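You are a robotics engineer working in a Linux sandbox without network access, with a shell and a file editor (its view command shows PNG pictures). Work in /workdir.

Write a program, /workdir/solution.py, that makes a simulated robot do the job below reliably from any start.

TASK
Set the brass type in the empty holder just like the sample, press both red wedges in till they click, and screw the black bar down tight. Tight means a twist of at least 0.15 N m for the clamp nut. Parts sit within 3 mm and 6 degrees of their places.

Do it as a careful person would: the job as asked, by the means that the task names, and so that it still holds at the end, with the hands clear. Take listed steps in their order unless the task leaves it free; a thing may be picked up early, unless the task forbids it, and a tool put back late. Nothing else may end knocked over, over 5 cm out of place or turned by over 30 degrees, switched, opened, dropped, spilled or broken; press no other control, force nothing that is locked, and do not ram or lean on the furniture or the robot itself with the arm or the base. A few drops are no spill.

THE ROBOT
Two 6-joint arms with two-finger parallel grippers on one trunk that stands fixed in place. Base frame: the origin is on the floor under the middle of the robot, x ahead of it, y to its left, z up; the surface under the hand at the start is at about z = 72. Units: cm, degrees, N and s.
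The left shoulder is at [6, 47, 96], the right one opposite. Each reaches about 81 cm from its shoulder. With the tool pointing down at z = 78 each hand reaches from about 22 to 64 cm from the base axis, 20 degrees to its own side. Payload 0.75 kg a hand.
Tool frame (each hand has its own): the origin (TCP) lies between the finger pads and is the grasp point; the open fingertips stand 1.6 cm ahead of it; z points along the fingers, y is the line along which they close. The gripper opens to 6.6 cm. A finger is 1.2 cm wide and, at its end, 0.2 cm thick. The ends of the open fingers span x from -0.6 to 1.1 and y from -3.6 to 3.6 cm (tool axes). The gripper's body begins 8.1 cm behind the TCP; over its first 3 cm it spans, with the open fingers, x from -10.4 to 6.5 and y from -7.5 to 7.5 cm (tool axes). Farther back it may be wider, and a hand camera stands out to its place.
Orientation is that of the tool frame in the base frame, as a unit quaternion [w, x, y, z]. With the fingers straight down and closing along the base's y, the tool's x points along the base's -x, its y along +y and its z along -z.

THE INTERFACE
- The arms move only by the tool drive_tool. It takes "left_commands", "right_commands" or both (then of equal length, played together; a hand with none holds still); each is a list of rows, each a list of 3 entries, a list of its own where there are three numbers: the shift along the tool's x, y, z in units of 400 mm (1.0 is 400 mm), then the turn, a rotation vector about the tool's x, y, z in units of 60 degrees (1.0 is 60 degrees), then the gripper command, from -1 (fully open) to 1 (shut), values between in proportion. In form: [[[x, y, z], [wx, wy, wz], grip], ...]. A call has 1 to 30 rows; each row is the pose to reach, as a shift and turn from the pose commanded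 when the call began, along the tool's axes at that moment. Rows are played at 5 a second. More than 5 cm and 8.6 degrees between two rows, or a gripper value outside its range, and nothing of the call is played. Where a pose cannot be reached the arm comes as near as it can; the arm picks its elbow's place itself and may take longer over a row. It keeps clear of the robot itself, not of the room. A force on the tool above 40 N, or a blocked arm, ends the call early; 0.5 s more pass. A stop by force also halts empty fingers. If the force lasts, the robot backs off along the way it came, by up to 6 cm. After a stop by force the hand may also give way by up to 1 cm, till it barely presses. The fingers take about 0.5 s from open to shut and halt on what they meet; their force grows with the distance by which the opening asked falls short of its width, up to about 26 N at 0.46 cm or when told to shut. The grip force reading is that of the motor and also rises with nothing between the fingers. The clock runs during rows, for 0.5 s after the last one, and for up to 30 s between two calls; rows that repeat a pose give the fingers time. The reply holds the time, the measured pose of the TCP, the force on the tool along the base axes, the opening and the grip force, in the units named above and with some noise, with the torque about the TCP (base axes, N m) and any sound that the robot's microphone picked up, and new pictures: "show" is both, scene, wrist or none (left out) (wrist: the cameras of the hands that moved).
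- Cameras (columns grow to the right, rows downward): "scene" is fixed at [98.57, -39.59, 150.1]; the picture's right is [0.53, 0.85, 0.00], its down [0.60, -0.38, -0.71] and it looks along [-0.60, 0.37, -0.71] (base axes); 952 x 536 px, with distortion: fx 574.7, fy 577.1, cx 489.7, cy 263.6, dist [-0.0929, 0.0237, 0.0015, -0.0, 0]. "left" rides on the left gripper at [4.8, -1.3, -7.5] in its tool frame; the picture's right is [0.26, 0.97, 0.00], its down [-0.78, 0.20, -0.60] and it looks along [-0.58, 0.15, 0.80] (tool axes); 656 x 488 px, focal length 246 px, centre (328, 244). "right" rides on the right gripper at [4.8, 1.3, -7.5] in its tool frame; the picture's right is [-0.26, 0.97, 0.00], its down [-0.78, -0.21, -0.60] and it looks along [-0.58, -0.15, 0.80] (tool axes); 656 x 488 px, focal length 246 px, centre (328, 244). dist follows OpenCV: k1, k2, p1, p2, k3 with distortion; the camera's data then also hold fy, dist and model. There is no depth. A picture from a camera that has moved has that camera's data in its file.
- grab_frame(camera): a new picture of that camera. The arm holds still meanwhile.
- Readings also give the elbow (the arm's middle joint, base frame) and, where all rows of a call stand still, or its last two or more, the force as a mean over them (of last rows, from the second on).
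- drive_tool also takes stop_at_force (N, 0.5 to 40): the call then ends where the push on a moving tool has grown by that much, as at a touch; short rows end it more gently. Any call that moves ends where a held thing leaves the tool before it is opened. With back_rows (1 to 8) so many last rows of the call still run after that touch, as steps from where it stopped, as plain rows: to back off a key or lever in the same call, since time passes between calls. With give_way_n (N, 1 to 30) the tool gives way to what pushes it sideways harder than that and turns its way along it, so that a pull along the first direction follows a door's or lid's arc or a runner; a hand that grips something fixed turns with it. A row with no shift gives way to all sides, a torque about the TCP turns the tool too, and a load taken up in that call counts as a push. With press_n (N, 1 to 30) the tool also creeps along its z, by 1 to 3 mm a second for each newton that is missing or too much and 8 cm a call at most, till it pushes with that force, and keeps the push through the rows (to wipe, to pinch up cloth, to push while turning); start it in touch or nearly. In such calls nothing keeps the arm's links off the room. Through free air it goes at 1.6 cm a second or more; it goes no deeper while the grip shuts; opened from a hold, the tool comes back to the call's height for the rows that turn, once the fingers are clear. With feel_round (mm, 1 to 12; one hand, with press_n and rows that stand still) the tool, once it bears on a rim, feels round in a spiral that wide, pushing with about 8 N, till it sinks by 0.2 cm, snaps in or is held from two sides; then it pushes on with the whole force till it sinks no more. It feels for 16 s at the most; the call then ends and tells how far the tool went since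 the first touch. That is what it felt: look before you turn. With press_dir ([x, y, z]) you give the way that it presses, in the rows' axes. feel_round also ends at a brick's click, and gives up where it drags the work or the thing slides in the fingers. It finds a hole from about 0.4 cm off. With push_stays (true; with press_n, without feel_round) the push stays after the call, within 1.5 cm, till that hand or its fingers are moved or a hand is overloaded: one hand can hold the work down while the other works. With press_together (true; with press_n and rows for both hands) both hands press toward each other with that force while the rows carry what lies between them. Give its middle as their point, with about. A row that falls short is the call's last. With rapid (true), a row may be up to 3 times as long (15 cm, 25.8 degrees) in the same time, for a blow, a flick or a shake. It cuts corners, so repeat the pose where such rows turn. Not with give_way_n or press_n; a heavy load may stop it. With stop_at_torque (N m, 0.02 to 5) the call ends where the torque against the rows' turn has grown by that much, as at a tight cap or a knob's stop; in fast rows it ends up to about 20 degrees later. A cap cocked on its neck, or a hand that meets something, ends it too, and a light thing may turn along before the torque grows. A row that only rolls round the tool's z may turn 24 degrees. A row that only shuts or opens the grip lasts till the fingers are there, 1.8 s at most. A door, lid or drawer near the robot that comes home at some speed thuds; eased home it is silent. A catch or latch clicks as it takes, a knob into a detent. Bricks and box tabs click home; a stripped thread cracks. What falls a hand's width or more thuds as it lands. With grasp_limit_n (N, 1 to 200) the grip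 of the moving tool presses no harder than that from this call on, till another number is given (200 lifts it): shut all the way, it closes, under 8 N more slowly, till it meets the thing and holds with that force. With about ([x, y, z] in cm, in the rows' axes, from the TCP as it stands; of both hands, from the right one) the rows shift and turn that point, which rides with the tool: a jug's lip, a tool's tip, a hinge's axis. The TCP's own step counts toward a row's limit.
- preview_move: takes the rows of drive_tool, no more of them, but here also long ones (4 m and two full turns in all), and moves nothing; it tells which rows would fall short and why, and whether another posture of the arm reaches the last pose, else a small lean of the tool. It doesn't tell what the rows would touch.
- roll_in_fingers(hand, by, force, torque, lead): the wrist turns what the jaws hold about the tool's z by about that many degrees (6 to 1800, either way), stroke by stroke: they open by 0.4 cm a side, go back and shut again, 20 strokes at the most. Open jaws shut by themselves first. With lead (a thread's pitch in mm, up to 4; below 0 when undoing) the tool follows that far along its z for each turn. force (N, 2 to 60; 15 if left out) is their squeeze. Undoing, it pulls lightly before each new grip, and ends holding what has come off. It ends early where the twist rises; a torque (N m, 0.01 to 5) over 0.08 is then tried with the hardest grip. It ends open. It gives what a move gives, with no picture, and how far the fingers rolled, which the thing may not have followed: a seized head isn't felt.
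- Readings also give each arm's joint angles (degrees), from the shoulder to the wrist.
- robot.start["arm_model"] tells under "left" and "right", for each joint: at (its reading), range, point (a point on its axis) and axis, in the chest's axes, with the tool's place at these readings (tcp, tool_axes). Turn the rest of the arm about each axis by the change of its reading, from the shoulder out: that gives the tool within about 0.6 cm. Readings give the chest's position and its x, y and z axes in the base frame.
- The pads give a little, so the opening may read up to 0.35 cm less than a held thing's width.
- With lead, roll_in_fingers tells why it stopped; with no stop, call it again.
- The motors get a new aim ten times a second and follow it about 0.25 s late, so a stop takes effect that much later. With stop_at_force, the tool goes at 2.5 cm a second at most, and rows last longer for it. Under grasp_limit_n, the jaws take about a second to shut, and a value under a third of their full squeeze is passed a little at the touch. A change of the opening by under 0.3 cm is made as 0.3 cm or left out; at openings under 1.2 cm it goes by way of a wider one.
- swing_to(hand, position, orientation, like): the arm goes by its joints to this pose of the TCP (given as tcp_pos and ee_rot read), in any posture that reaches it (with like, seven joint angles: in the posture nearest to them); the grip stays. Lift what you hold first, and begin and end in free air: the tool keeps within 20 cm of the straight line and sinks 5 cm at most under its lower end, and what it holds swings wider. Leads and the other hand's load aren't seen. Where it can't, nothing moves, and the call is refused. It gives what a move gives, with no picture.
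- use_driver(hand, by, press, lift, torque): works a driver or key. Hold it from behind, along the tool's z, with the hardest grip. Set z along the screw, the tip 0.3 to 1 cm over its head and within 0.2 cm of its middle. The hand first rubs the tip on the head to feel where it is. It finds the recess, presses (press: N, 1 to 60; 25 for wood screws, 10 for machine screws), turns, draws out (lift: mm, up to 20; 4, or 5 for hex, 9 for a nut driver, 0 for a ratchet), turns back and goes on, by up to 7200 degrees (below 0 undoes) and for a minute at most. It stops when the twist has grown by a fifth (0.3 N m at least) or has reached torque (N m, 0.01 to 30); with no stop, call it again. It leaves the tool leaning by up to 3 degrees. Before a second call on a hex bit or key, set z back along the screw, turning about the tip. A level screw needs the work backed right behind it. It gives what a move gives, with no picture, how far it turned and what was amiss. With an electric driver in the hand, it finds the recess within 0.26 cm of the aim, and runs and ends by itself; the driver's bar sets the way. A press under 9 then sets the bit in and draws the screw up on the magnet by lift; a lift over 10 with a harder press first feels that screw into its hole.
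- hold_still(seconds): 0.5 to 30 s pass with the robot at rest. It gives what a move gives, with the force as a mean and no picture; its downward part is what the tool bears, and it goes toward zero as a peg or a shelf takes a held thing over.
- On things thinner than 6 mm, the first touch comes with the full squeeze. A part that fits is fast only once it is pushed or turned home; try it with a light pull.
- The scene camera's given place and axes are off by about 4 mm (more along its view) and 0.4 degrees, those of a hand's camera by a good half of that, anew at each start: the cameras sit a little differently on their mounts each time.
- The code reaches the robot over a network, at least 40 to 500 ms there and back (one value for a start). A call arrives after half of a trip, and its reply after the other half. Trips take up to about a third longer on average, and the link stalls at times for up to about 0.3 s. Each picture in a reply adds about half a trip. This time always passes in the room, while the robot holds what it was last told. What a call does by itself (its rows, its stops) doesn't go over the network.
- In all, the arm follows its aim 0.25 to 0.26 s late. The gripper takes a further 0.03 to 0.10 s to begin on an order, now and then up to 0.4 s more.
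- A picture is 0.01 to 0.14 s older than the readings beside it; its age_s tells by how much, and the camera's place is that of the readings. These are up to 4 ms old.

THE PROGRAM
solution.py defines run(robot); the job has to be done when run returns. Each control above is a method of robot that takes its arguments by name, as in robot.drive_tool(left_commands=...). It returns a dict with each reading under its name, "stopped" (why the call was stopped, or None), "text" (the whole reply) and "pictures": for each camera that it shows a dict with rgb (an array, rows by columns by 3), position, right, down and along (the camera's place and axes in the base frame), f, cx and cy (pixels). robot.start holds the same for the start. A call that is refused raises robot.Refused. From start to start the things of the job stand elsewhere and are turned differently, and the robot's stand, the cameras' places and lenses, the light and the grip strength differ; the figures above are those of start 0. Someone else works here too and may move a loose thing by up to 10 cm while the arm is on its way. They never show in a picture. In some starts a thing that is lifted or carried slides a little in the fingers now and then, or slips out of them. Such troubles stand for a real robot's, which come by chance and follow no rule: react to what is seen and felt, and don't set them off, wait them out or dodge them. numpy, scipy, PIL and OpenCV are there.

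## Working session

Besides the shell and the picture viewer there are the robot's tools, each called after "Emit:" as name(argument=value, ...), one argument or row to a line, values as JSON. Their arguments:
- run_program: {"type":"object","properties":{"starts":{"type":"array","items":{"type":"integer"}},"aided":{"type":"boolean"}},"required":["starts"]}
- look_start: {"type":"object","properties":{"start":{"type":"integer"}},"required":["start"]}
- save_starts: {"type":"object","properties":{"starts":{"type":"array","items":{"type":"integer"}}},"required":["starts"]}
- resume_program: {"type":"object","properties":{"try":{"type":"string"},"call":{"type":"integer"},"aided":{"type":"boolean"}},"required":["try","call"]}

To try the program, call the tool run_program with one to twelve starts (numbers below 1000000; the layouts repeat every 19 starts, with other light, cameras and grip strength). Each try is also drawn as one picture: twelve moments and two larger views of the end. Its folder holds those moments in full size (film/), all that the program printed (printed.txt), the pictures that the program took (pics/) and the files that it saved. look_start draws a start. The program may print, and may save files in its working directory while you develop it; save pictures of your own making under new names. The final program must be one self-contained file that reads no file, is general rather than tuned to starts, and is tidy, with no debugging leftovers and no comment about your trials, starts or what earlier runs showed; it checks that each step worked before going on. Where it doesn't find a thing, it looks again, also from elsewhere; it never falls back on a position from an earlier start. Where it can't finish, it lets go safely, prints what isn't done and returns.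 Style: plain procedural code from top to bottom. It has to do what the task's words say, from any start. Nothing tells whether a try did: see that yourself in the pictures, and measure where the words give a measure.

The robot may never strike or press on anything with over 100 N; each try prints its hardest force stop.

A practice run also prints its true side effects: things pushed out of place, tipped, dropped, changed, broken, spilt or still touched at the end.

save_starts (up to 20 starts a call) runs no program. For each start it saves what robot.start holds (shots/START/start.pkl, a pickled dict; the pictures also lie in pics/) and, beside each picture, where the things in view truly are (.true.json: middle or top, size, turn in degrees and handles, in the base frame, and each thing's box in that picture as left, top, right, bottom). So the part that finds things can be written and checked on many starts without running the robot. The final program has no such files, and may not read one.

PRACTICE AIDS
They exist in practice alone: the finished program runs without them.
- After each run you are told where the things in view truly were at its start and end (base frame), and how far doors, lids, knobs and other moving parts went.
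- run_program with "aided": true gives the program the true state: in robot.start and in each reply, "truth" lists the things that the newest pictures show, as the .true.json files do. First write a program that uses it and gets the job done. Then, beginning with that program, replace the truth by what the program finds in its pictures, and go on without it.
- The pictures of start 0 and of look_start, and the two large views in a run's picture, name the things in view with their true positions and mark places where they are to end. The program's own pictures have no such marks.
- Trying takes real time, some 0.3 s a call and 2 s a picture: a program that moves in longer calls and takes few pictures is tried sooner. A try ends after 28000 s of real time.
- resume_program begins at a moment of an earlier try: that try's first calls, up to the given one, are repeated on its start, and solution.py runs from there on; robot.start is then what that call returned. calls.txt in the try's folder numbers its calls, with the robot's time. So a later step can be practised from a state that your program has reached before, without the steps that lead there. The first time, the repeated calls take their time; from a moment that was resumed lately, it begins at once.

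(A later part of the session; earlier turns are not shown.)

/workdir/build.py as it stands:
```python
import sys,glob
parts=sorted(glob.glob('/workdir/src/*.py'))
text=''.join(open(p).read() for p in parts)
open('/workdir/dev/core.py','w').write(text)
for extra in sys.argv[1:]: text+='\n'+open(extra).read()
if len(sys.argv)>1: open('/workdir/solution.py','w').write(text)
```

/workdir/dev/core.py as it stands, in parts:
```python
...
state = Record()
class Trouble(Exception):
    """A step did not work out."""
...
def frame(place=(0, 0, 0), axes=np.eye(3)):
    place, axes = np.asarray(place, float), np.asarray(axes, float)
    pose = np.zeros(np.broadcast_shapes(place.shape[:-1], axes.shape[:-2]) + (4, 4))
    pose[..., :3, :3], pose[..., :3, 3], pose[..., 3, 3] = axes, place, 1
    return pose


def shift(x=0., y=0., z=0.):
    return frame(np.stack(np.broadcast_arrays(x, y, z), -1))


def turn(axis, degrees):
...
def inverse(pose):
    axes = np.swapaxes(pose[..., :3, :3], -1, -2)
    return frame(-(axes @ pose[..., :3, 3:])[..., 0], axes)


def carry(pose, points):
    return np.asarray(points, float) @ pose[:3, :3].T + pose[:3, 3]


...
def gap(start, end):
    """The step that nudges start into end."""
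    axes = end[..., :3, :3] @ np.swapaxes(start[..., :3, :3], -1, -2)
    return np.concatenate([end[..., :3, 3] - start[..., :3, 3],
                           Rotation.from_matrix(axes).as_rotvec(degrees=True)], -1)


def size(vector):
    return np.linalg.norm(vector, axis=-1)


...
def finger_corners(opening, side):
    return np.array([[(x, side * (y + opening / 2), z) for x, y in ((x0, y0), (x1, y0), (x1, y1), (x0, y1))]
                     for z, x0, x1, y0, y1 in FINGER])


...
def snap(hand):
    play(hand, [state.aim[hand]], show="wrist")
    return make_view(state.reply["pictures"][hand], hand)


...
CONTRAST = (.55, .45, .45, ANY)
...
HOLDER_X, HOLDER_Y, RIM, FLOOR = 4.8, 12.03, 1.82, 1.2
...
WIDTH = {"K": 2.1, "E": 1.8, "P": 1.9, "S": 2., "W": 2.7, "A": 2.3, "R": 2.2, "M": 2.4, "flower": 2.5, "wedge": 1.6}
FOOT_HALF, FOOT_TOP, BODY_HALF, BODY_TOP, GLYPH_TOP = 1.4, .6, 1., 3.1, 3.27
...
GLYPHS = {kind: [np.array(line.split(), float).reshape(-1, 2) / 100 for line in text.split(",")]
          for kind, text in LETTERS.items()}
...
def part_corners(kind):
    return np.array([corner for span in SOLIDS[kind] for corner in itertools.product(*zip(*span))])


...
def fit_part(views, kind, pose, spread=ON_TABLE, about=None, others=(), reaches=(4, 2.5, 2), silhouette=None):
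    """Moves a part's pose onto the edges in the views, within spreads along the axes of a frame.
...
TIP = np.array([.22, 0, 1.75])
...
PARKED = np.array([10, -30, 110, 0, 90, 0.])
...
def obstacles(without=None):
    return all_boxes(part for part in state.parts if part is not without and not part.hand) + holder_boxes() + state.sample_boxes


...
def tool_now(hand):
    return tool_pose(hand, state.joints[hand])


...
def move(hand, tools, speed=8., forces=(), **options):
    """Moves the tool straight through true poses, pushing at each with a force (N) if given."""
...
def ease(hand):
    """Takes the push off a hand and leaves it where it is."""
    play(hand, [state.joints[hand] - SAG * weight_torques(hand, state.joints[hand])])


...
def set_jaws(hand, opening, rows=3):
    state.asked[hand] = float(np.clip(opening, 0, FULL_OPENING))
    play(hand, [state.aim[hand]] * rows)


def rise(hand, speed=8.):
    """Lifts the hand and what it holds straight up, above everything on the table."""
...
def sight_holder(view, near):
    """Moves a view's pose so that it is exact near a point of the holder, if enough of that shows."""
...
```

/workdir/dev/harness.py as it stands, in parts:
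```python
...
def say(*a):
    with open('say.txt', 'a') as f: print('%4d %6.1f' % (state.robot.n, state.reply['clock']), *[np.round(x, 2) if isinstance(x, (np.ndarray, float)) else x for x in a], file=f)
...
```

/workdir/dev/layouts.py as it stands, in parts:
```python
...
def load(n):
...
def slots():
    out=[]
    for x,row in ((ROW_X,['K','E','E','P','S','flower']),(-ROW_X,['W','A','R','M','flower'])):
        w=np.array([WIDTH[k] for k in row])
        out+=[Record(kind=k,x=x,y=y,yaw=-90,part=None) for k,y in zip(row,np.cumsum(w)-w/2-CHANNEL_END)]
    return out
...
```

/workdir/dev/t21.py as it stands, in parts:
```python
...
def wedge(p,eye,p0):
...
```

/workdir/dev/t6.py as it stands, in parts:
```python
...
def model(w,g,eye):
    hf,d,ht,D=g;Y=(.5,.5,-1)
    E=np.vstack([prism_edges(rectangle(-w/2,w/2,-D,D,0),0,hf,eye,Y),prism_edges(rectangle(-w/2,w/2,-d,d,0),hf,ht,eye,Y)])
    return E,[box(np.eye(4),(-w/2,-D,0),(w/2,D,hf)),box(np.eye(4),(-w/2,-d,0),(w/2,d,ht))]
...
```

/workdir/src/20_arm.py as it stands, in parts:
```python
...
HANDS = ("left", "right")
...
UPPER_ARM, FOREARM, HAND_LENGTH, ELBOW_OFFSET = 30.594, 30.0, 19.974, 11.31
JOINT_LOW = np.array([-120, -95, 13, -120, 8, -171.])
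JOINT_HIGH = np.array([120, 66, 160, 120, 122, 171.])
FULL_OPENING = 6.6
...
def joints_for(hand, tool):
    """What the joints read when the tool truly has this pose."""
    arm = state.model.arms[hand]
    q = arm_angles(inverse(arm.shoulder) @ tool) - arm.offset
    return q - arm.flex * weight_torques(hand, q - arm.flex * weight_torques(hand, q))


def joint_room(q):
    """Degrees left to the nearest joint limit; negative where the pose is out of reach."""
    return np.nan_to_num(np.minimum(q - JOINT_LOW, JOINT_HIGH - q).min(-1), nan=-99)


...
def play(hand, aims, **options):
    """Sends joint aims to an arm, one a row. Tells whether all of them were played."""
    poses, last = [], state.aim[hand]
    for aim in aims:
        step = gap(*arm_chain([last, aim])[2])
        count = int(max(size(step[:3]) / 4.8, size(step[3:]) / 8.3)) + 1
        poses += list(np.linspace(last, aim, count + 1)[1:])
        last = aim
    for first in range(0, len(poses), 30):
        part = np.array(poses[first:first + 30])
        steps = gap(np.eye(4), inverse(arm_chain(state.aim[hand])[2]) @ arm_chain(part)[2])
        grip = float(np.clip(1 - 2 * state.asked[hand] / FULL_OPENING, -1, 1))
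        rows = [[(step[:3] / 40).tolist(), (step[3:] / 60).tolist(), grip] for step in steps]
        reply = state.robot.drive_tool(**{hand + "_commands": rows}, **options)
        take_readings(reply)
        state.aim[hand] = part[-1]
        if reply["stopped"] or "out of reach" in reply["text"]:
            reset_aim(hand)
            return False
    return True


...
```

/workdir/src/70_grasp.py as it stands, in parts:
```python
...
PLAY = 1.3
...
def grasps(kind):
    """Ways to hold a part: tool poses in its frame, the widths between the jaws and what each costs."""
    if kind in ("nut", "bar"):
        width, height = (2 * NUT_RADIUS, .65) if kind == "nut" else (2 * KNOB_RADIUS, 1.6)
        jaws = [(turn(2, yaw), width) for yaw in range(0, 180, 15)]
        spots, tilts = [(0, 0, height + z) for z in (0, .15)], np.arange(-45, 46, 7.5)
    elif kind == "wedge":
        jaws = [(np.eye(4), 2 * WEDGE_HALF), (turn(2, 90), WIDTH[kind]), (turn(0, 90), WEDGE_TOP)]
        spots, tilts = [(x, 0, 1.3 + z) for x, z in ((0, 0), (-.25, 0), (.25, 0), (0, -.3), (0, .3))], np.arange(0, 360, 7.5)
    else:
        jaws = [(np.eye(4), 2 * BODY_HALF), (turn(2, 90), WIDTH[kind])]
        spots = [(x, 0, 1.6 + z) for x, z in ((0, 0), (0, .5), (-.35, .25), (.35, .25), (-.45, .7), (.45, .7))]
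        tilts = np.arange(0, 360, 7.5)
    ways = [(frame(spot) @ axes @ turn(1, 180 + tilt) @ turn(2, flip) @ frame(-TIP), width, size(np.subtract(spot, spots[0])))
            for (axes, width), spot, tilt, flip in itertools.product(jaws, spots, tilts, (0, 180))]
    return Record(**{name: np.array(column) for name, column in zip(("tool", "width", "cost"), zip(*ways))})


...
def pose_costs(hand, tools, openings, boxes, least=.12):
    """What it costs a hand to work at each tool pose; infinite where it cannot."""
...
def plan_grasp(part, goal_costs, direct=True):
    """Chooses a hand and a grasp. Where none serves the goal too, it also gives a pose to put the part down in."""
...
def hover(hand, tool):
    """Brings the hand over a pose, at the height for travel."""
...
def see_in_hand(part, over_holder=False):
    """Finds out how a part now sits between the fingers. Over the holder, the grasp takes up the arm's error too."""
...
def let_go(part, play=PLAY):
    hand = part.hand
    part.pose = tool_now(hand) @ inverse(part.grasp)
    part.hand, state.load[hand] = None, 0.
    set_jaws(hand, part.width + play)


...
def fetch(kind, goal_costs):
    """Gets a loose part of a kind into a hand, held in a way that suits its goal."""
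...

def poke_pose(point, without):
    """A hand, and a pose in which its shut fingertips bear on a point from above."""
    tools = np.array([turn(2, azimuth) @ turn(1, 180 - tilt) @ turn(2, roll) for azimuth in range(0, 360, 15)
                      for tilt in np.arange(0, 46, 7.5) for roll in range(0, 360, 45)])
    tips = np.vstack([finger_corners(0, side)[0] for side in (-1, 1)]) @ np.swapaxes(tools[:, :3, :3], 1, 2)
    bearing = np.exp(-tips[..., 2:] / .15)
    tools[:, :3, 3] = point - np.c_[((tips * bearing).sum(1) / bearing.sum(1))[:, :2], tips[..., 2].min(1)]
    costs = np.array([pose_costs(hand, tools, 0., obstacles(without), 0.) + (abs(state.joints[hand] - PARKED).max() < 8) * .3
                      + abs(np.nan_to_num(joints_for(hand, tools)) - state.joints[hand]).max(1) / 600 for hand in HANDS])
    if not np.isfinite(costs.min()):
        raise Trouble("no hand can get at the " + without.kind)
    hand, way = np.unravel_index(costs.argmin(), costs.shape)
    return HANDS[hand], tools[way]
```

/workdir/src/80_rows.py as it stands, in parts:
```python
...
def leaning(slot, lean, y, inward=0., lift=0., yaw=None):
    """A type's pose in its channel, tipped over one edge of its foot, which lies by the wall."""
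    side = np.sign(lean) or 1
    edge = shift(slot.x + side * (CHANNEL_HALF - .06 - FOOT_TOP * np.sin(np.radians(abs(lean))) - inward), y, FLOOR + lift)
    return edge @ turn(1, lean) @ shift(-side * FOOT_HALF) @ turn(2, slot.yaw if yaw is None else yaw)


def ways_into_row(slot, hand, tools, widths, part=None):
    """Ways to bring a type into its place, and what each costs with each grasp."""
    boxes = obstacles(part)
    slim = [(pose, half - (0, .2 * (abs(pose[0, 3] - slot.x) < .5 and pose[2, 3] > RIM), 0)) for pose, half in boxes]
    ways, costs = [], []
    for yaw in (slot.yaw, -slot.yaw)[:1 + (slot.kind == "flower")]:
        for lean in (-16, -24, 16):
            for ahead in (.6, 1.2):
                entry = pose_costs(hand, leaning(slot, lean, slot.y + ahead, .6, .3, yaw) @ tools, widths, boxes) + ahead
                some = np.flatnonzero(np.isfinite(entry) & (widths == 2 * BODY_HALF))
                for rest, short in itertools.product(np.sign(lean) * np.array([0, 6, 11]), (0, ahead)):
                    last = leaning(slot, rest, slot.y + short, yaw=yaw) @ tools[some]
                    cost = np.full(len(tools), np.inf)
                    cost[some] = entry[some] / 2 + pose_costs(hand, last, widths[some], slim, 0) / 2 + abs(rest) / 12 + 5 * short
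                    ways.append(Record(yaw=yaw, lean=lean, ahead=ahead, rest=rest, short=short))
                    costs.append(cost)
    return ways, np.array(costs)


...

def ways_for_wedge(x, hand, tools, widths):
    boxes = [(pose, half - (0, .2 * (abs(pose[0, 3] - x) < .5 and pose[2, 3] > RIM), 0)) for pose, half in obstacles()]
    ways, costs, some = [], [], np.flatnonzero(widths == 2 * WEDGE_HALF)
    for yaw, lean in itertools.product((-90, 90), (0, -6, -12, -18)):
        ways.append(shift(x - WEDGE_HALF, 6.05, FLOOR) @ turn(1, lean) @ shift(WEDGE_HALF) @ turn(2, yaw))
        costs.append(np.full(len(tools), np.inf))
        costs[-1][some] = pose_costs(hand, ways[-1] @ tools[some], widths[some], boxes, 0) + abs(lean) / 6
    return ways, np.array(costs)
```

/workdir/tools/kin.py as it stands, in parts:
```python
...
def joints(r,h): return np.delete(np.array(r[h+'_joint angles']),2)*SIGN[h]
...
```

```bash
cd /workdir
python - <<'EOF'
def sub(p,a,b,n=1):
    s=open(p).read(); assert a in s,(p,a); open(p,'w').write(s.replace(a,b) if n==0 else s.replace(a,b,n))
p='src/20_arm.py'
sub(p,"""JOINT_LOW = np.array([-120, -95, 13, -120, 8, -171.])
JOINT_HIGH = np.array([120, 66, 160, 120, 122, 171.])""","""JOINT_LOW = np.array([-120, -95, 22, -120, 8, -171.])
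JOINT_HIGH = np.array([120, 67.3, 160, 120, 122, 171.])
HIGHEST_AIM = np.array([175, 66.6, 175, 175, 125, 174])""")
sub(p,'''    """Degrees left to the nearest joint limit; negative where the pose is out of reach."""
    return np.nan_to_num(np.minimum(q - JOINT_LOW, JOINT_HIGH - q).min(-1), nan=-99)''','''    """Degrees left to the nearest joint limit, the shoulder's counted thrice; negative where out of reach."""
    return np.nan_to_num((np.minimum(q - JOINT_LOW, JOINT_HIGH - q) * [1, 3, 1, 1, 1, 1]).min(-1), nan=-99)''')
sub(p,"    for aim in aims:\n        step","    for aim in np.minimum(aims, HIGHEST_AIM):\n        step")
p='src/70_grasp.py'
sub(p,"""        jaws = [(np.eye(4), 2 * BODY_HALF), (turn(2, 90), WIDTH[kind])]
        spots""","""        slant = np.degrees(np.arctan2(WIDTH[kind], 2 * BODY_HALF))
        jaws = [(np.eye(4), 2 * BODY_HALF), (turn(2, 90), WIDTH[kind])]
        jaws += [(turn(2, side * slant), size((WIDTH[kind], 2 * BODY_HALF))) for side in (-1, 1)]
        spots""")
sub(p,"""    return Record(**{name: np.array(column) for name, column in zip(("tool", "width", "cost"), zip(*ways))})""",
"""    tools, widths, costs = map(np.array, zip(*ways))
    if kind in GLYPHS:
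        corners, tips = abs(tools[:, :2, 1]).max(1) < .95, (tools @ frame(TIP))[:, :3, 3]
        past = (tips[:, :2] * tools[:, :2, 2]).sum(1)
        kept = ~corners | ((tools[:, 2, 2] < -.55) & (past > -.01) & (past < .3))
        tools, widths, costs = tools[kept], widths[kept], (costs + 2.5 * corners)[kept]
    return Record(tool=tools, width=widths, cost=costs)""")
s=open(p).read()
s=s[:s.index('def poke_pose')]+'''FINGER_TURNS = np.array([turn(2, azimuth) @ turn(1, 180 - tilt) @ turn(2, roll) for azimuth in range(0, 360, 15)
                         for tilt in np.arange(0, 53, 7.5) for roll in range(0, 360, 45)])


def choose_finger(part, tools, costs_for):
    """The hand and the pose, out of many, that serve best to push a part with the shut fingertips."""
    costs = np.array([costs_for(hand) + (abs(state.joints[hand] - PARKED).max() < 8) * .3
                      + abs(np.nan_to_num(joints_for(hand, tools)) - state.joints[hand]).max(1) / 600 for hand in HANDS])
    if not np.isfinite(costs.min()):
        raise Trouble("no finger can get at the " + part.kind)
    hand, way = np.unravel_index(costs.argmin(), costs.shape)
    say('finger', HANDS[hand], float(costs.min()), 'tilt', np.degrees(np.arccos(-tools[way, 2, 2])), joints_for(HANDS[hand], tools[way]))  # DEV
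    return HANDS[hand], tools[way]


def poke_pose(part, point):
    """A hand, and a pose in which its shut fingertips bear on a point of a part from above."""
    tools = FINGER_TURNS.copy()
    tips = np.vstack([finger_corners(0, side)[0] for side in (-1, 1)]) @ np.swapaxes(tools[:, :3, :3], 1, 2)
    bearing = np.exp(-tips[..., 2:] / .15)
    tools[:, :3, 3] = point - np.c_[((tips * bearing).sum(1) / bearing.sum(1))[:, :2], tips[..., 2].min(1)]
    return choose_finger(part, tools, lambda hand: pose_costs(hand, tools, 0., obstacles(part), 0.)
                         + (np.nan_to_num(joints_for(hand, tools)[:, 1]) - 61).clip(0))


def shove_pose(part, azimuth, length):
    """A hand, and a pose in which its shut fingertips bear low on a part's side, to push it a length along."""
    course = frame(part.pose[:3, 3]) @ turn(2, azimuth)
    low, high = (bound(carry(inverse(course) @ part.pose, part_corners(part.kind)[-8:]), 0) for bound in (np.min, np.max))
    tools = (shift(z=np.arange(.5, 1.5, .3))[:, None] @ FINGER_TURNS @ frame(-TIP)).reshape(-1, 4, 4)
    points = np.vstack([np.linspace(*finger_corners(0, side)[:2], 24).reshape(-1, 3) for side in (-1, 1)])
    x, y, z = np.moveaxis(points @ np.swapaxes(tools[:, :3, :3], 1, 2) + tools[:, None, :3, 3], -1, 0)
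    x = np.where((abs(y) < high[1] + .1) & (z < high[2] + .15), x, -9)
    bearing = np.exp((x - x.max(1, keepdims=True)) / .06)
    side, height = ((values * bearing).sum(1) / bearing.sum(1) for values in (y, z))
    tools = course @ shift(low[0] - x.max(1), -side.clip(-.5, .5)) @ tools
    tools, height = tools[height < 1.6], height[height < 1.6]
    before, after = (course @ shift(step) @ inverse(course) @ tools for step in (-.4, length + .2))
    return choose_finger(part, tools, lambda hand: 4 * (height - .6).clip(0) + (
        pose_costs(hand, before, 0., obstacles(part), .05) + pose_costs(hand, after, 0., obstacles(part), .05)) / 2)


def shove(part, azimuth, length, force=1.):
    """Pushes a part that stands in the holder a length along."""
    hand, tool = shove_pose(part, azimuth, length)
    way = turn(2, azimuth)[:3, 0]
    start = frame(-.4 * way) @ tool
    state.asked[hand] = 0.
    hover(hand, start)
    view = snap(hand)
    sight_holder(view, part.pose[:3, 3])
    error = tool_now(hand) @ state.model.arms[hand].mount @ inverse(view.pose)
    move(hand, [error @ shift(z=2.) @ start, error @ start], 6.)
    move(hand, [error @ frame(length * way) @ tool] * 2, 2.5, [.7 * way, force * way], rest=2)
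    say('shoved', gap(error @ frame(length * way) @ tool @ frame(TIP), tool_now(hand) @ frame(TIP))[:3])  # DEV
    move(hand, [error @ frame((length - .5).clip(-.4) * way) @ shift(z=.2) @ tool])
    part.pose = frame(length * way) @ part.pose
    rise(hand)
    return hand
'''
open(p,'w').write(s)

p='src/80_rows.py';s=open(p).read()
s=s[:s.index('def ways_into_row')]+'''def slim_obstacles(x):
    """The obstacles, with the types in one row shortened: fingers may brush along these."""
    return [(pose, half - (0, .2 * (abs(pose[0, 3] - x) < .5 and pose[2, 3] > RIM), 0)) for pose, half in obstacles()]


def ways_into_row(slot, hand, tools, widths):
    """Ways to bring a type into its row, and what each costs with each grasp.

    Held across the row, a type is slid home in the hand. Otherwise it is let go short of its place.
    """
    boxes, across = obstacles(), abs(tools[:, 1, 1]) > .95
    ways, costs = [], []
    for yaw, lean, ahead in itertools.product((slot.yaw, -slot.yaw)[:1 + (slot.kind == "flower")], (-16, -24, 16), (.6, 1.3)):
        entry = pose_costs(hand, leaning(slot, lean, slot.y + ahead, .6, .3, yaw) @ tools, widths, boxes) + ahead
        for rest, short in itertools.product(np.sign(lean) * np.array([0, 5, 9]), (0, ahead)):
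            some = np.flatnonzero(np.isfinite(entry) & (across | (short > 0)))
            last = leaning(slot, rest, slot.y + short, yaw=yaw) @ tools[some]
            cost = np.full(len(tools), np.inf)
            cost[some] = entry[some] / 2 + abs(rest) / 8 + 3 * (short > 0) + (
                pose_costs(hand, last, widths[some] + .5, boxes, 0) if short else pose_costs(hand, last, widths[some], slim_obstacles(slot.x), 0)) / 2
            ways.append(Record(yaw=yaw, lean=lean, ahead=ahead, rest=rest, short=short))
            costs.append(cost)
    return ways, np.array(costs)


def choose_way(part, ways_for, first_pose):
    """Carries a part over the start of its best way, looks how it is held, and chooses the way anew."""
    ways, costs = ways_for(part.hand, part.grasp[None], np.array([part.width]))
    way = ways[costs.argmin()]
    hover(part.hand, first_pose(way) @ part.grasp)
    see_in_hand(part, over_holder=True)
    ways, costs = ways_for(part.hand, part.grasp[None], np.array([part.width]))
    say('way', way, ways[costs.argmin()], float(costs.min()))  # DEV
    return ways[costs.argmin()] if np.isfinite(costs.min()) else way


def set_type(slot):
    ways_for = functools.partial(ways_into_row, slot)
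    part = fetch(slot.kind, lambda *grasp: ways_for(*grasp)[1].min(0))
    hand = part.hand
    way = choose_way(part, ways_for, lambda way: leaning(slot, way.lean, slot.y + way.ahead, .6, .35, way.yaw))
    side = np.sign(way.lean)
    entry = leaning(slot, way.lean, slot.y + way.ahead, .6, .35, way.yaw) @ part.grasp
    move(hand, [shift(z=2.) @ entry, entry])
    say('entry', gap(entry @ inverse(part.grasp), tool_now(hand) @ inverse(part.grasp)))  # DEV
    poses = [leaning(slot, way.lean, slot.y + way.ahead, 0, .3, way.yaw), leaning(slot, way.lean, slot.y + way.ahead, yaw=way.yaw),
             leaning(slot, way.rest, slot.y + way.ahead, yaw=way.yaw)]
    move(hand, [pose @ part.grasp for pose in poses], 4., [(2 * side, 0, 0), (2 * side, 0, -3), (side, 0, -3)])
    say('down', gap(poses[-1], tool_now(hand) @ inverse(part.grasp)), state.opening[hand])  # DEV
    last = leaning(slot, way.rest, slot.y + way.short, yaw=way.yaw)
    if not way.short:
        move(hand, [last @ part.grasp] * 2, 4., [(0, 0, 0), (0, -4, -1)], rest=2)
        say('slid', gap(last, tool_now(hand) @ inverse(part.grasp)))  # DEV
    ease(hand)
    let_go(part, .6 if way.short else PLAY)
    rise(hand)
    part.placed, part.pose, slot.part = True, leaning(slot, 0, slot.y + way.short, yaw=way.yaw), part
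    set_jaws(hand, FULL_OPENING, 2)
    for _ in range(2):
        view = snap(hand)
        sight_holder(view, part.pose[:3, 3])
        pose, share, count = fit_part([view], part.kind, part.pose, np.array([.3, .4, .2, 3, 5, 3]), others=obstacles(part),
                                      reaches=(10, 6, 3, 2), silhouette=CONTRAST)
        say('placed', slot.kind, gap(leaning(slot, 0, slot.y, yaw=way.yaw), pose), share, count)  # DEV
        if pose[1, 3] - slot.y < .25:
            break
        part.pose = leaning(slot, 0, pose[1, 3], yaw=way.yaw)
        hand = shove(part, -90, pose[1, 3] - slot.y, 2.)
        set_jaws(hand, FULL_OPENING, 2)


'''+s[s.index('def ways_for_wedge'):]
open(p,'w').write(s)
EOF
python build.py; cat > dev/t24.py <<'EOF'
from layouts import *
core.say=lambda *a:None
def chain(p,goal,direct=True):
    out='';pose=p.pose
    for i in range(4):
        t0=time.time();pl=plan_grasp(p,goal,direct);direct=True
        out+='%s%.0f%s%s%s>'%(pl.hand[0],pl.cost,'R'*(pl.play<1),'D'*int(p.kind in GLYPHS and abs(pl.grasp[:2,1]).max()<.95),'(%.0fs)'%(time.time()-t0)*(time.time()-t0>8))
        if pl.stop is None: break
        p.pose=pl.stop
    return out[:-1],pl
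for n in map(int,sys.argv[1:]):
    load(n);line='%2d'%n
    for s in slots()[:6]:
        p=next(p for p in state.parts if p.kind==s.kind and not p.placed)
        c,pl=chain(p,lambda h,t,w:ways_into_row(s,h,t,w)[1].min(0));line+=' '+s.kind[0]+':'+c;p.hand=pl.hand
        ways,costs=ways_into_row(s,pl.hand,pl.grasp[None],np.array([pl.width]));w=ways[costs.argmin()];p.hand=None
        line+='[%d,%d,%.1f q%.0f]'%(w.lean,w.rest,w.short,joints_for(pl.hand,leaning(s,w.rest,s.y+w.short,yaw=w.yaw)@pl.grasp)[1])
        p.placed=True
        if w.short:
            p.pose=leaning(s,0,s.y+w.short);t0=time.time()
            try: h,t=shove_pose(p,-90,w.short);line+='{%s z%.1f q%.0f %.0fs}'%(h[0],carry(t,TIP)[2]-FLOOR,joints_for(h,t)[1],time.time()-t0)
            except Trouble: line+='{X}'
        p.pose=leaning(s,0,s.y)
    print(line,flush=True)
EOF
cd dev; (python t24.py 9 3 > /tmp/a.txt &  python t24.py 14 2 > /tmp/b.txt; wait); cat /tmp/a.txt /tmp/b.txt
```

```text
 9 K:l6>r2[-16,-5,0.0 q65] E:l8>r4[-16,-9,0.0 q65] E:r7[16,0,1.3 q63]{r z0.8 q63 0s} P:l12>r8[-16,-9,0.6 q66]{r z0.8 q65 0s} S:l14>r10D[-16,-5,1.3 q65]{X} f:l15>r12D[-16,-5,1.3 q65]{X}
 3 K:r4[-24,-9,0.0 q66] E:r7>r3[-16,-9,0.0 q63] E:l8>r4[-24,-9,0.0 q66] P:l9>r5[-24,-9,0.0 q65] S:l14>r10D[-16,-5,1.3 q63]{X} f:l9D[-16,-5,1.3 q65]{l z1.1 q63 0s}
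14 K:l7>r4[-16,-9,0.0 q65] E:r10D[-16,-5,1.3 q64]{X} E:r11D[-16,-9,1.3 q65]{X} P:l11D[-16,-5,1.3 q65]{l z0.8 q64 0s} S:l13>l9D[-16,-9,1.3 q64]{l z0.8 q62 0s} f:l8D[-16,0,1.3 q66]{l z1.1 q60 0s}
 2 K:r4[-16,0,0.6 q62]{l z1.1 q65 0s} E:r9[-16,0,1.3 q65]{l z0.5 q63 0s} E:l8[-16,-9,1.3 q66]{l z0.8 q61 0s} P:l4[-16,-9,0.0 q65] S:r6>l3[-16,-9,0.0 q64] f:l2[-16,-5,0.0 q64]
```

```bash
cd /workdir && wc -l src/*.py && cat src/10_geometry.py src/20_arm.py
```

```text
   76 src/10_geometry.py
  154 src/20_arm.py
  161 src/30_camera.py
  191 src/40_calibrate.py
  265 src/50_parts.py
  222 src/60_moves.py
  313 src/70_grasp.py
  117 src/80_rows.py
   39 src/90_clamp.py
 1538 total
"""Sets the brass type like the sample, wedges both rows and screws the bar down.

Lengths are in cm and angles in degrees. Poses are 4 x 4 matrices in the holder's frame: its origin
lies on the table under the holder's middle, y runs along the channels toward the wedges, z is up.
"""
import functools
import itertools
from types import SimpleNamespace as Record

import cv2
import numpy as np
from scipy.spatial.transform import Rotation

state = Record()


class Trouble(Exception):
    """A step did not work out."""


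# ---------------------------------------------------------------- poses

def frame(place=(0, 0, 0), axes=np.eye(3)):
    place, axes = np.asarray(place, float), np.asarray(axes, float)
    pose = np.zeros(np.broadcast_shapes(place.shape[:-1], axes.shape[:-2]) + (4, 4))
    pose[..., :3, :3], pose[..., :3, 3], pose[..., 3, 3] = axes, place, 1
    return pose


def shift(x=0., y=0., z=0.):
    return frame(np.stack(np.broadcast_arrays(x, y, z), -1))


def turn(axis, degrees):
    angle = np.radians(degrees)
    pose = np.zeros(np.shape(angle) + (4, 4))
    i, j = (axis + 1) % 3, (axis + 2) % 3
    pose[..., axis, axis] = pose[..., 3, 3] = 1
    pose[..., i, i] = pose[..., j, j] = np.cos(angle)
    pose[..., j, i] = np.sin(angle)
    pose[..., i, j] = -np.sin(angle)
    return pose


def inverse(pose):
    axes = np.swapaxes(pose[..., :3, :3], -1, -2)
    return frame(-(axes @ pose[..., :3, 3:])[..., 0], axes)


def carry(pose, points):
    return np.asarray(points, float) @ pose[:3, :3].T + pose[:3, 3]


def nudged(pose, step):
    """The pose shifted by step[:3] and turned about its own origin by step[3:], in fixed axes."""
    step = np.array(step, float)
    axes = Rotation.from_rotvec(step[..., 3:], degrees=True).as_matrix() @ pose[..., :3, :3]
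    return frame(pose[..., :3, 3] + step[..., :3], axes)


def gap(start, end):
    """The step that nudges start into end."""
    axes = end[..., :3, :3] @ np.swapaxes(start[..., :3, :3], -1, -2)
    return np.concatenate([end[..., :3, 3] - start[..., :3, 3],
                           Rotation.from_matrix(axes).as_rotvec(degrees=True)], -1)


def size(vector):
    return np.linalg.norm(vector, axis=-1)


def slopes(function, count):
    """A function's value at zero and its derivatives there, along a new last axis."""
    value = function(np.zeros(count))
    return value, np.stack([(function(1e-4 * unit) - value) / 1e-4 for unit in np.eye(count)], -1)


# ---------------------------------------------------------------- the arms

HANDS = ("left", "right")
SHOULDER = {"left": shift(6, 47, 96), "right": shift(6, -47, 96)}
JOINT_SIGN = {"left": np.array([-1, 1, 1, -1, 1, -1.]), "right": np.ones(6)}
UPPER_ARM, FOREARM, HAND_LENGTH, ELBOW_OFFSET = 30.594, 30.0, 19.974, 11.31
JOINT_LOW = np.array([-120, -95, 22, -120, 8, -171.])
JOINT_HIGH = np.array([120, 67.3, 160, 120, 122, 171.])
HIGHEST_AIM = np.array([175, 66.6, 175, 175, 125, 174])
FULL_OPENING = 6.6
MASSES = np.array([1.0, 1.2, 0.45, -0.02])
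SAG = np.array([0, .125, .08, .3, .3, 0])
FRICTION = np.array([.25, .65, .4, .15, .15, .25])
COMPLIANCE = np.array([.77, .17, .24, .9, .4, 3.3])


def arm_chain(q):
    """Joint axes, a point on each and the tool's pose, all from the shoulder."""
    q = np.asarray(q, float)
    waist = turn(2, q[..., 0])
    upper = waist @ turn(1, q[..., 1] + ELBOW_OFFSET - 90)
    fore = waist @ turn(1, q[..., 1] + q[..., 2] - 90)
    rolled = fore @ turn(0, q[..., 3])
    hand = rolled @ turn(1, q[..., 4])
    elbow = UPPER_ARM * upper[..., :3, 0]
    wrist = elbow + FOREARM * fore[..., :3, 0]
    axes = [waist[..., :3, 2], waist[..., :3, 1], waist[..., :3, 1], fore[..., :3, 0], rolled[..., :3, 1],
            hand[..., :3, 0]]
    tool = frame(wrist + HAND_LENGTH * hand[..., :3, 0], (hand @ turn(0, q[..., 5]) @ turn(1, 90))[..., :3, :3])
    return np.stack(axes, -2), np.stack([0 * elbow, 0 * elbow, elbow, wrist, wrist, wrist], -2), tool


def arm_angles(tool):
    """Joint angles for a tool pose given from the shoulder; NaN where it is out of reach."""
    wrist = tool[..., :3, 3] - HAND_LENGTH * tool[..., :3, 2]
    span = size(wrist)
    pitch = np.arctan2(size(wrist[..., :2]), wrist[..., 2])
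    with np.errstate(invalid="ignore"):
        upper = np.degrees(pitch - np.arccos((UPPER_ARM**2 + span**2 - FOREARM**2) / (2 * UPPER_ARM * span)))
        fore = np.degrees(pitch + np.arccos((FOREARM**2 + span**2 - UPPER_ARM**2) / (2 * FOREARM * span)))
    waist = np.degrees(np.arctan2(wrist[..., 1], wrist[..., 0]))
    m = turn(1, 90 - fore) @ turn(2, -waist) @ tool @ turn(1, -90)
    last = np.degrees([np.arctan2(m[..., 1, 0], -m[..., 2, 0]), np.arccos(np.clip(m[..., 0, 0], -1, 1)),
                       np.arctan2(m[..., 0, 1], m[..., 0, 2])])
    return np.stack([waist, upper - ELBOW_OFFSET, fore - upper + ELBOW_OFFSET, *last], -1)


def weight_levers(q):
    """Torque (N m) on each joint from 1 kg at the elbow, the wrist, the TCP and 1 m beside the TCP."""
    axes, pivots, tool = arm_chain(q)
    points = np.stack([pivots[..., 2, :], pivots[..., 3, :], tool[..., :3, 3]], -2)
    arms = points[..., None, :, :] - pivots[..., :, None, :]
    arms[..., 3:, 0, :] = 0
    arms = np.concatenate([arms, 100 * tool[..., None, None, :3, 0] + 0 * arms[..., :1, :]], -2)
    return .0981 * (arms[..., 0] * axes[..., None, 1] - arms[..., 1] * axes[..., None, 0])


def weight_torques(hand, q):
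    return weight_levers(q) @ (MASSES + [0, 0, state.load[hand], 0])


def jacobian(q, point):
    """Motion (cm, degrees) of a point fixed in the tool, per degree of each joint, in base axes."""
    axes, pivots, tool = arm_chain(q)
    return np.vstack([np.radians(np.cross(axes, carry(tool, point) - pivots)).T, axes.T])


def tool_pose(hand, q, model=None):
    """Where the tool truly is when the joints read q."""
    arm = (model or state.model).arms[hand]
    return arm.shoulder @ arm_chain(q + arm.offset + arm.flex * weight_torques(hand, q))[2]


def joints_for(hand, tool):
    """What the joints read when the tool truly has this pose."""
    arm = state.model.arms[hand]
    q = arm_angles(inverse(arm.shoulder) @ tool) - arm.offset
    return q - arm.flex * weight_torques(hand, q - arm.flex * weight_torques(hand, q))


def joint_room(q):
    """Degrees left to the nearest joint limit, the shoulder's counted thrice; negative where out of reach."""
    return np.nan_to_num((np.minimum(q - JOINT_LOW, JOINT_HIGH - q) * [1, 3, 1, 1, 1, 1]).min(-1), nan=-99)


def take_readings(reply):
    state.reply = reply
    for hand in HANDS:
        q = np.delete(reply[hand + "_joint angles"], 2) * JOINT_SIGN[hand]
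        w, x, y, z = reply[hand + "_ee_rot"]
        read = frame(reply[hand + "_tcp_pos"], Rotation.from_quat([x, y, z, w]).as_matrix())
        miss = gap(SHOULDER[hand] @ arm_chain(q)[2], read)
        weights = np.array([100, 100, 100, 15, 15, 15.])
        slope = jacobian(q, (0, 0, 0)) * weights[:, None]
        state.joints[hand] = q + np.linalg.solve(slope.T @ slope + 900 * np.eye(6), slope.T @ (miss * weights))
        state.opening[hand] = reply[hand + "_width"]


def play(hand, aims, **options):
    """Sends joint aims to an arm, one a row. Tells whether all of them were played."""
    poses, last = [], state.aim[hand]
    for aim in np.minimum(aims, HIGHEST_AIM):
        step = gap(*arm_chain([last, aim])[2])
        count = int(max(size(step[:3]) / 4.8, size(step[3:]) / 8.3)) + 1
        poses += list(np.linspace(last, aim, count + 1)[1:])
        last = aim
    for first in range(0, len(poses), 30):
        part = np.array(poses[first:first + 30])
        steps = gap(np.eye(4), inverse(arm_chain(state.aim[hand])[2]) @ arm_chain(part)[2])
        grip = float(np.clip(1 - 2 * state.asked[hand] / FULL_OPENING, -1, 1))
        rows = [[(step[:3] / 40).tolist(), (step[3:] / 60).tolist(), grip] for step in steps]
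        reply = state.robot.drive_tool(**{hand + "_commands": rows}, **options)
        take_readings(reply)
        state.aim[hand] = part[-1]
        if reply["stopped"] or "out of reach" in reply["text"]:
            reset_aim(hand)
            return False
    return True


def reset_aim(hand):
    """Makes the robot's commanded pose a known one again, without moving the arm."""
    q = state.joints[hand]
    state.aim[hand] = q - SAG * weight_torques(hand, q)
    pose = SHOULDER[hand] @ arm_chain(state.aim[hand])[2]
    orientation = np.roll(Rotation.from_matrix(pose[:3, :3]).as_quat(), 1)
    take_readings(state.robot.swing_to(hand=hand, position=pose[:3, 3].tolist(), orientation=orientation.tolist()))


def aims_for(hand, path):
    """Aims that lead the soft joints along a path of readings, against sag and friction."""
    sag, last = SAG * weight_torques(hand, path), state.joints[hand]
    lead = np.clip((state.aim[hand] - last + sag[0]) / FRICTION, -1, 1)
    aims = []
    for q, down in zip(path, sag):
        lead = np.clip(lead + (q - last) / .03, -1, 1)
        aims.append(q - down + lead * FRICTION)
        last = q
    return np.array(aims)


def follow(hand, corners, speed=20., rest=1, **options):
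    """Moves through joint readings at a speed (cm/s), easing in and out."""
    corners = np.vstack([state.joints[hand], corners])
    fine = np.vstack([np.linspace(a, b, 8, endpoint=False) for a, b in zip(corners, corners[1:])] + [corners[-1]])
    tools = arm_chain(fine)[2]
    steps = gap(tools[:-1], tools[1:])
    rows = np.r_[0, np.cumsum(np.maximum(size(steps[:, :3]) * 5 / speed, size(steps[:, 3:]) / 7.6) + 1e-6)]
    count = int(rows[-1] + 2)
    pace = np.cumsum(np.minimum(1, np.minimum(np.arange(1, count + 1) / 2, np.arange(count, 0, -1) / 3)))
    path = np.stack([np.interp(pace / pace[-1] * rows[-1], rows, column) for column in fine.T], -1)
    aims = aims_for(hand, path)
    return play(hand, list(aims) + [aims[-1]] * rest, **options)
```

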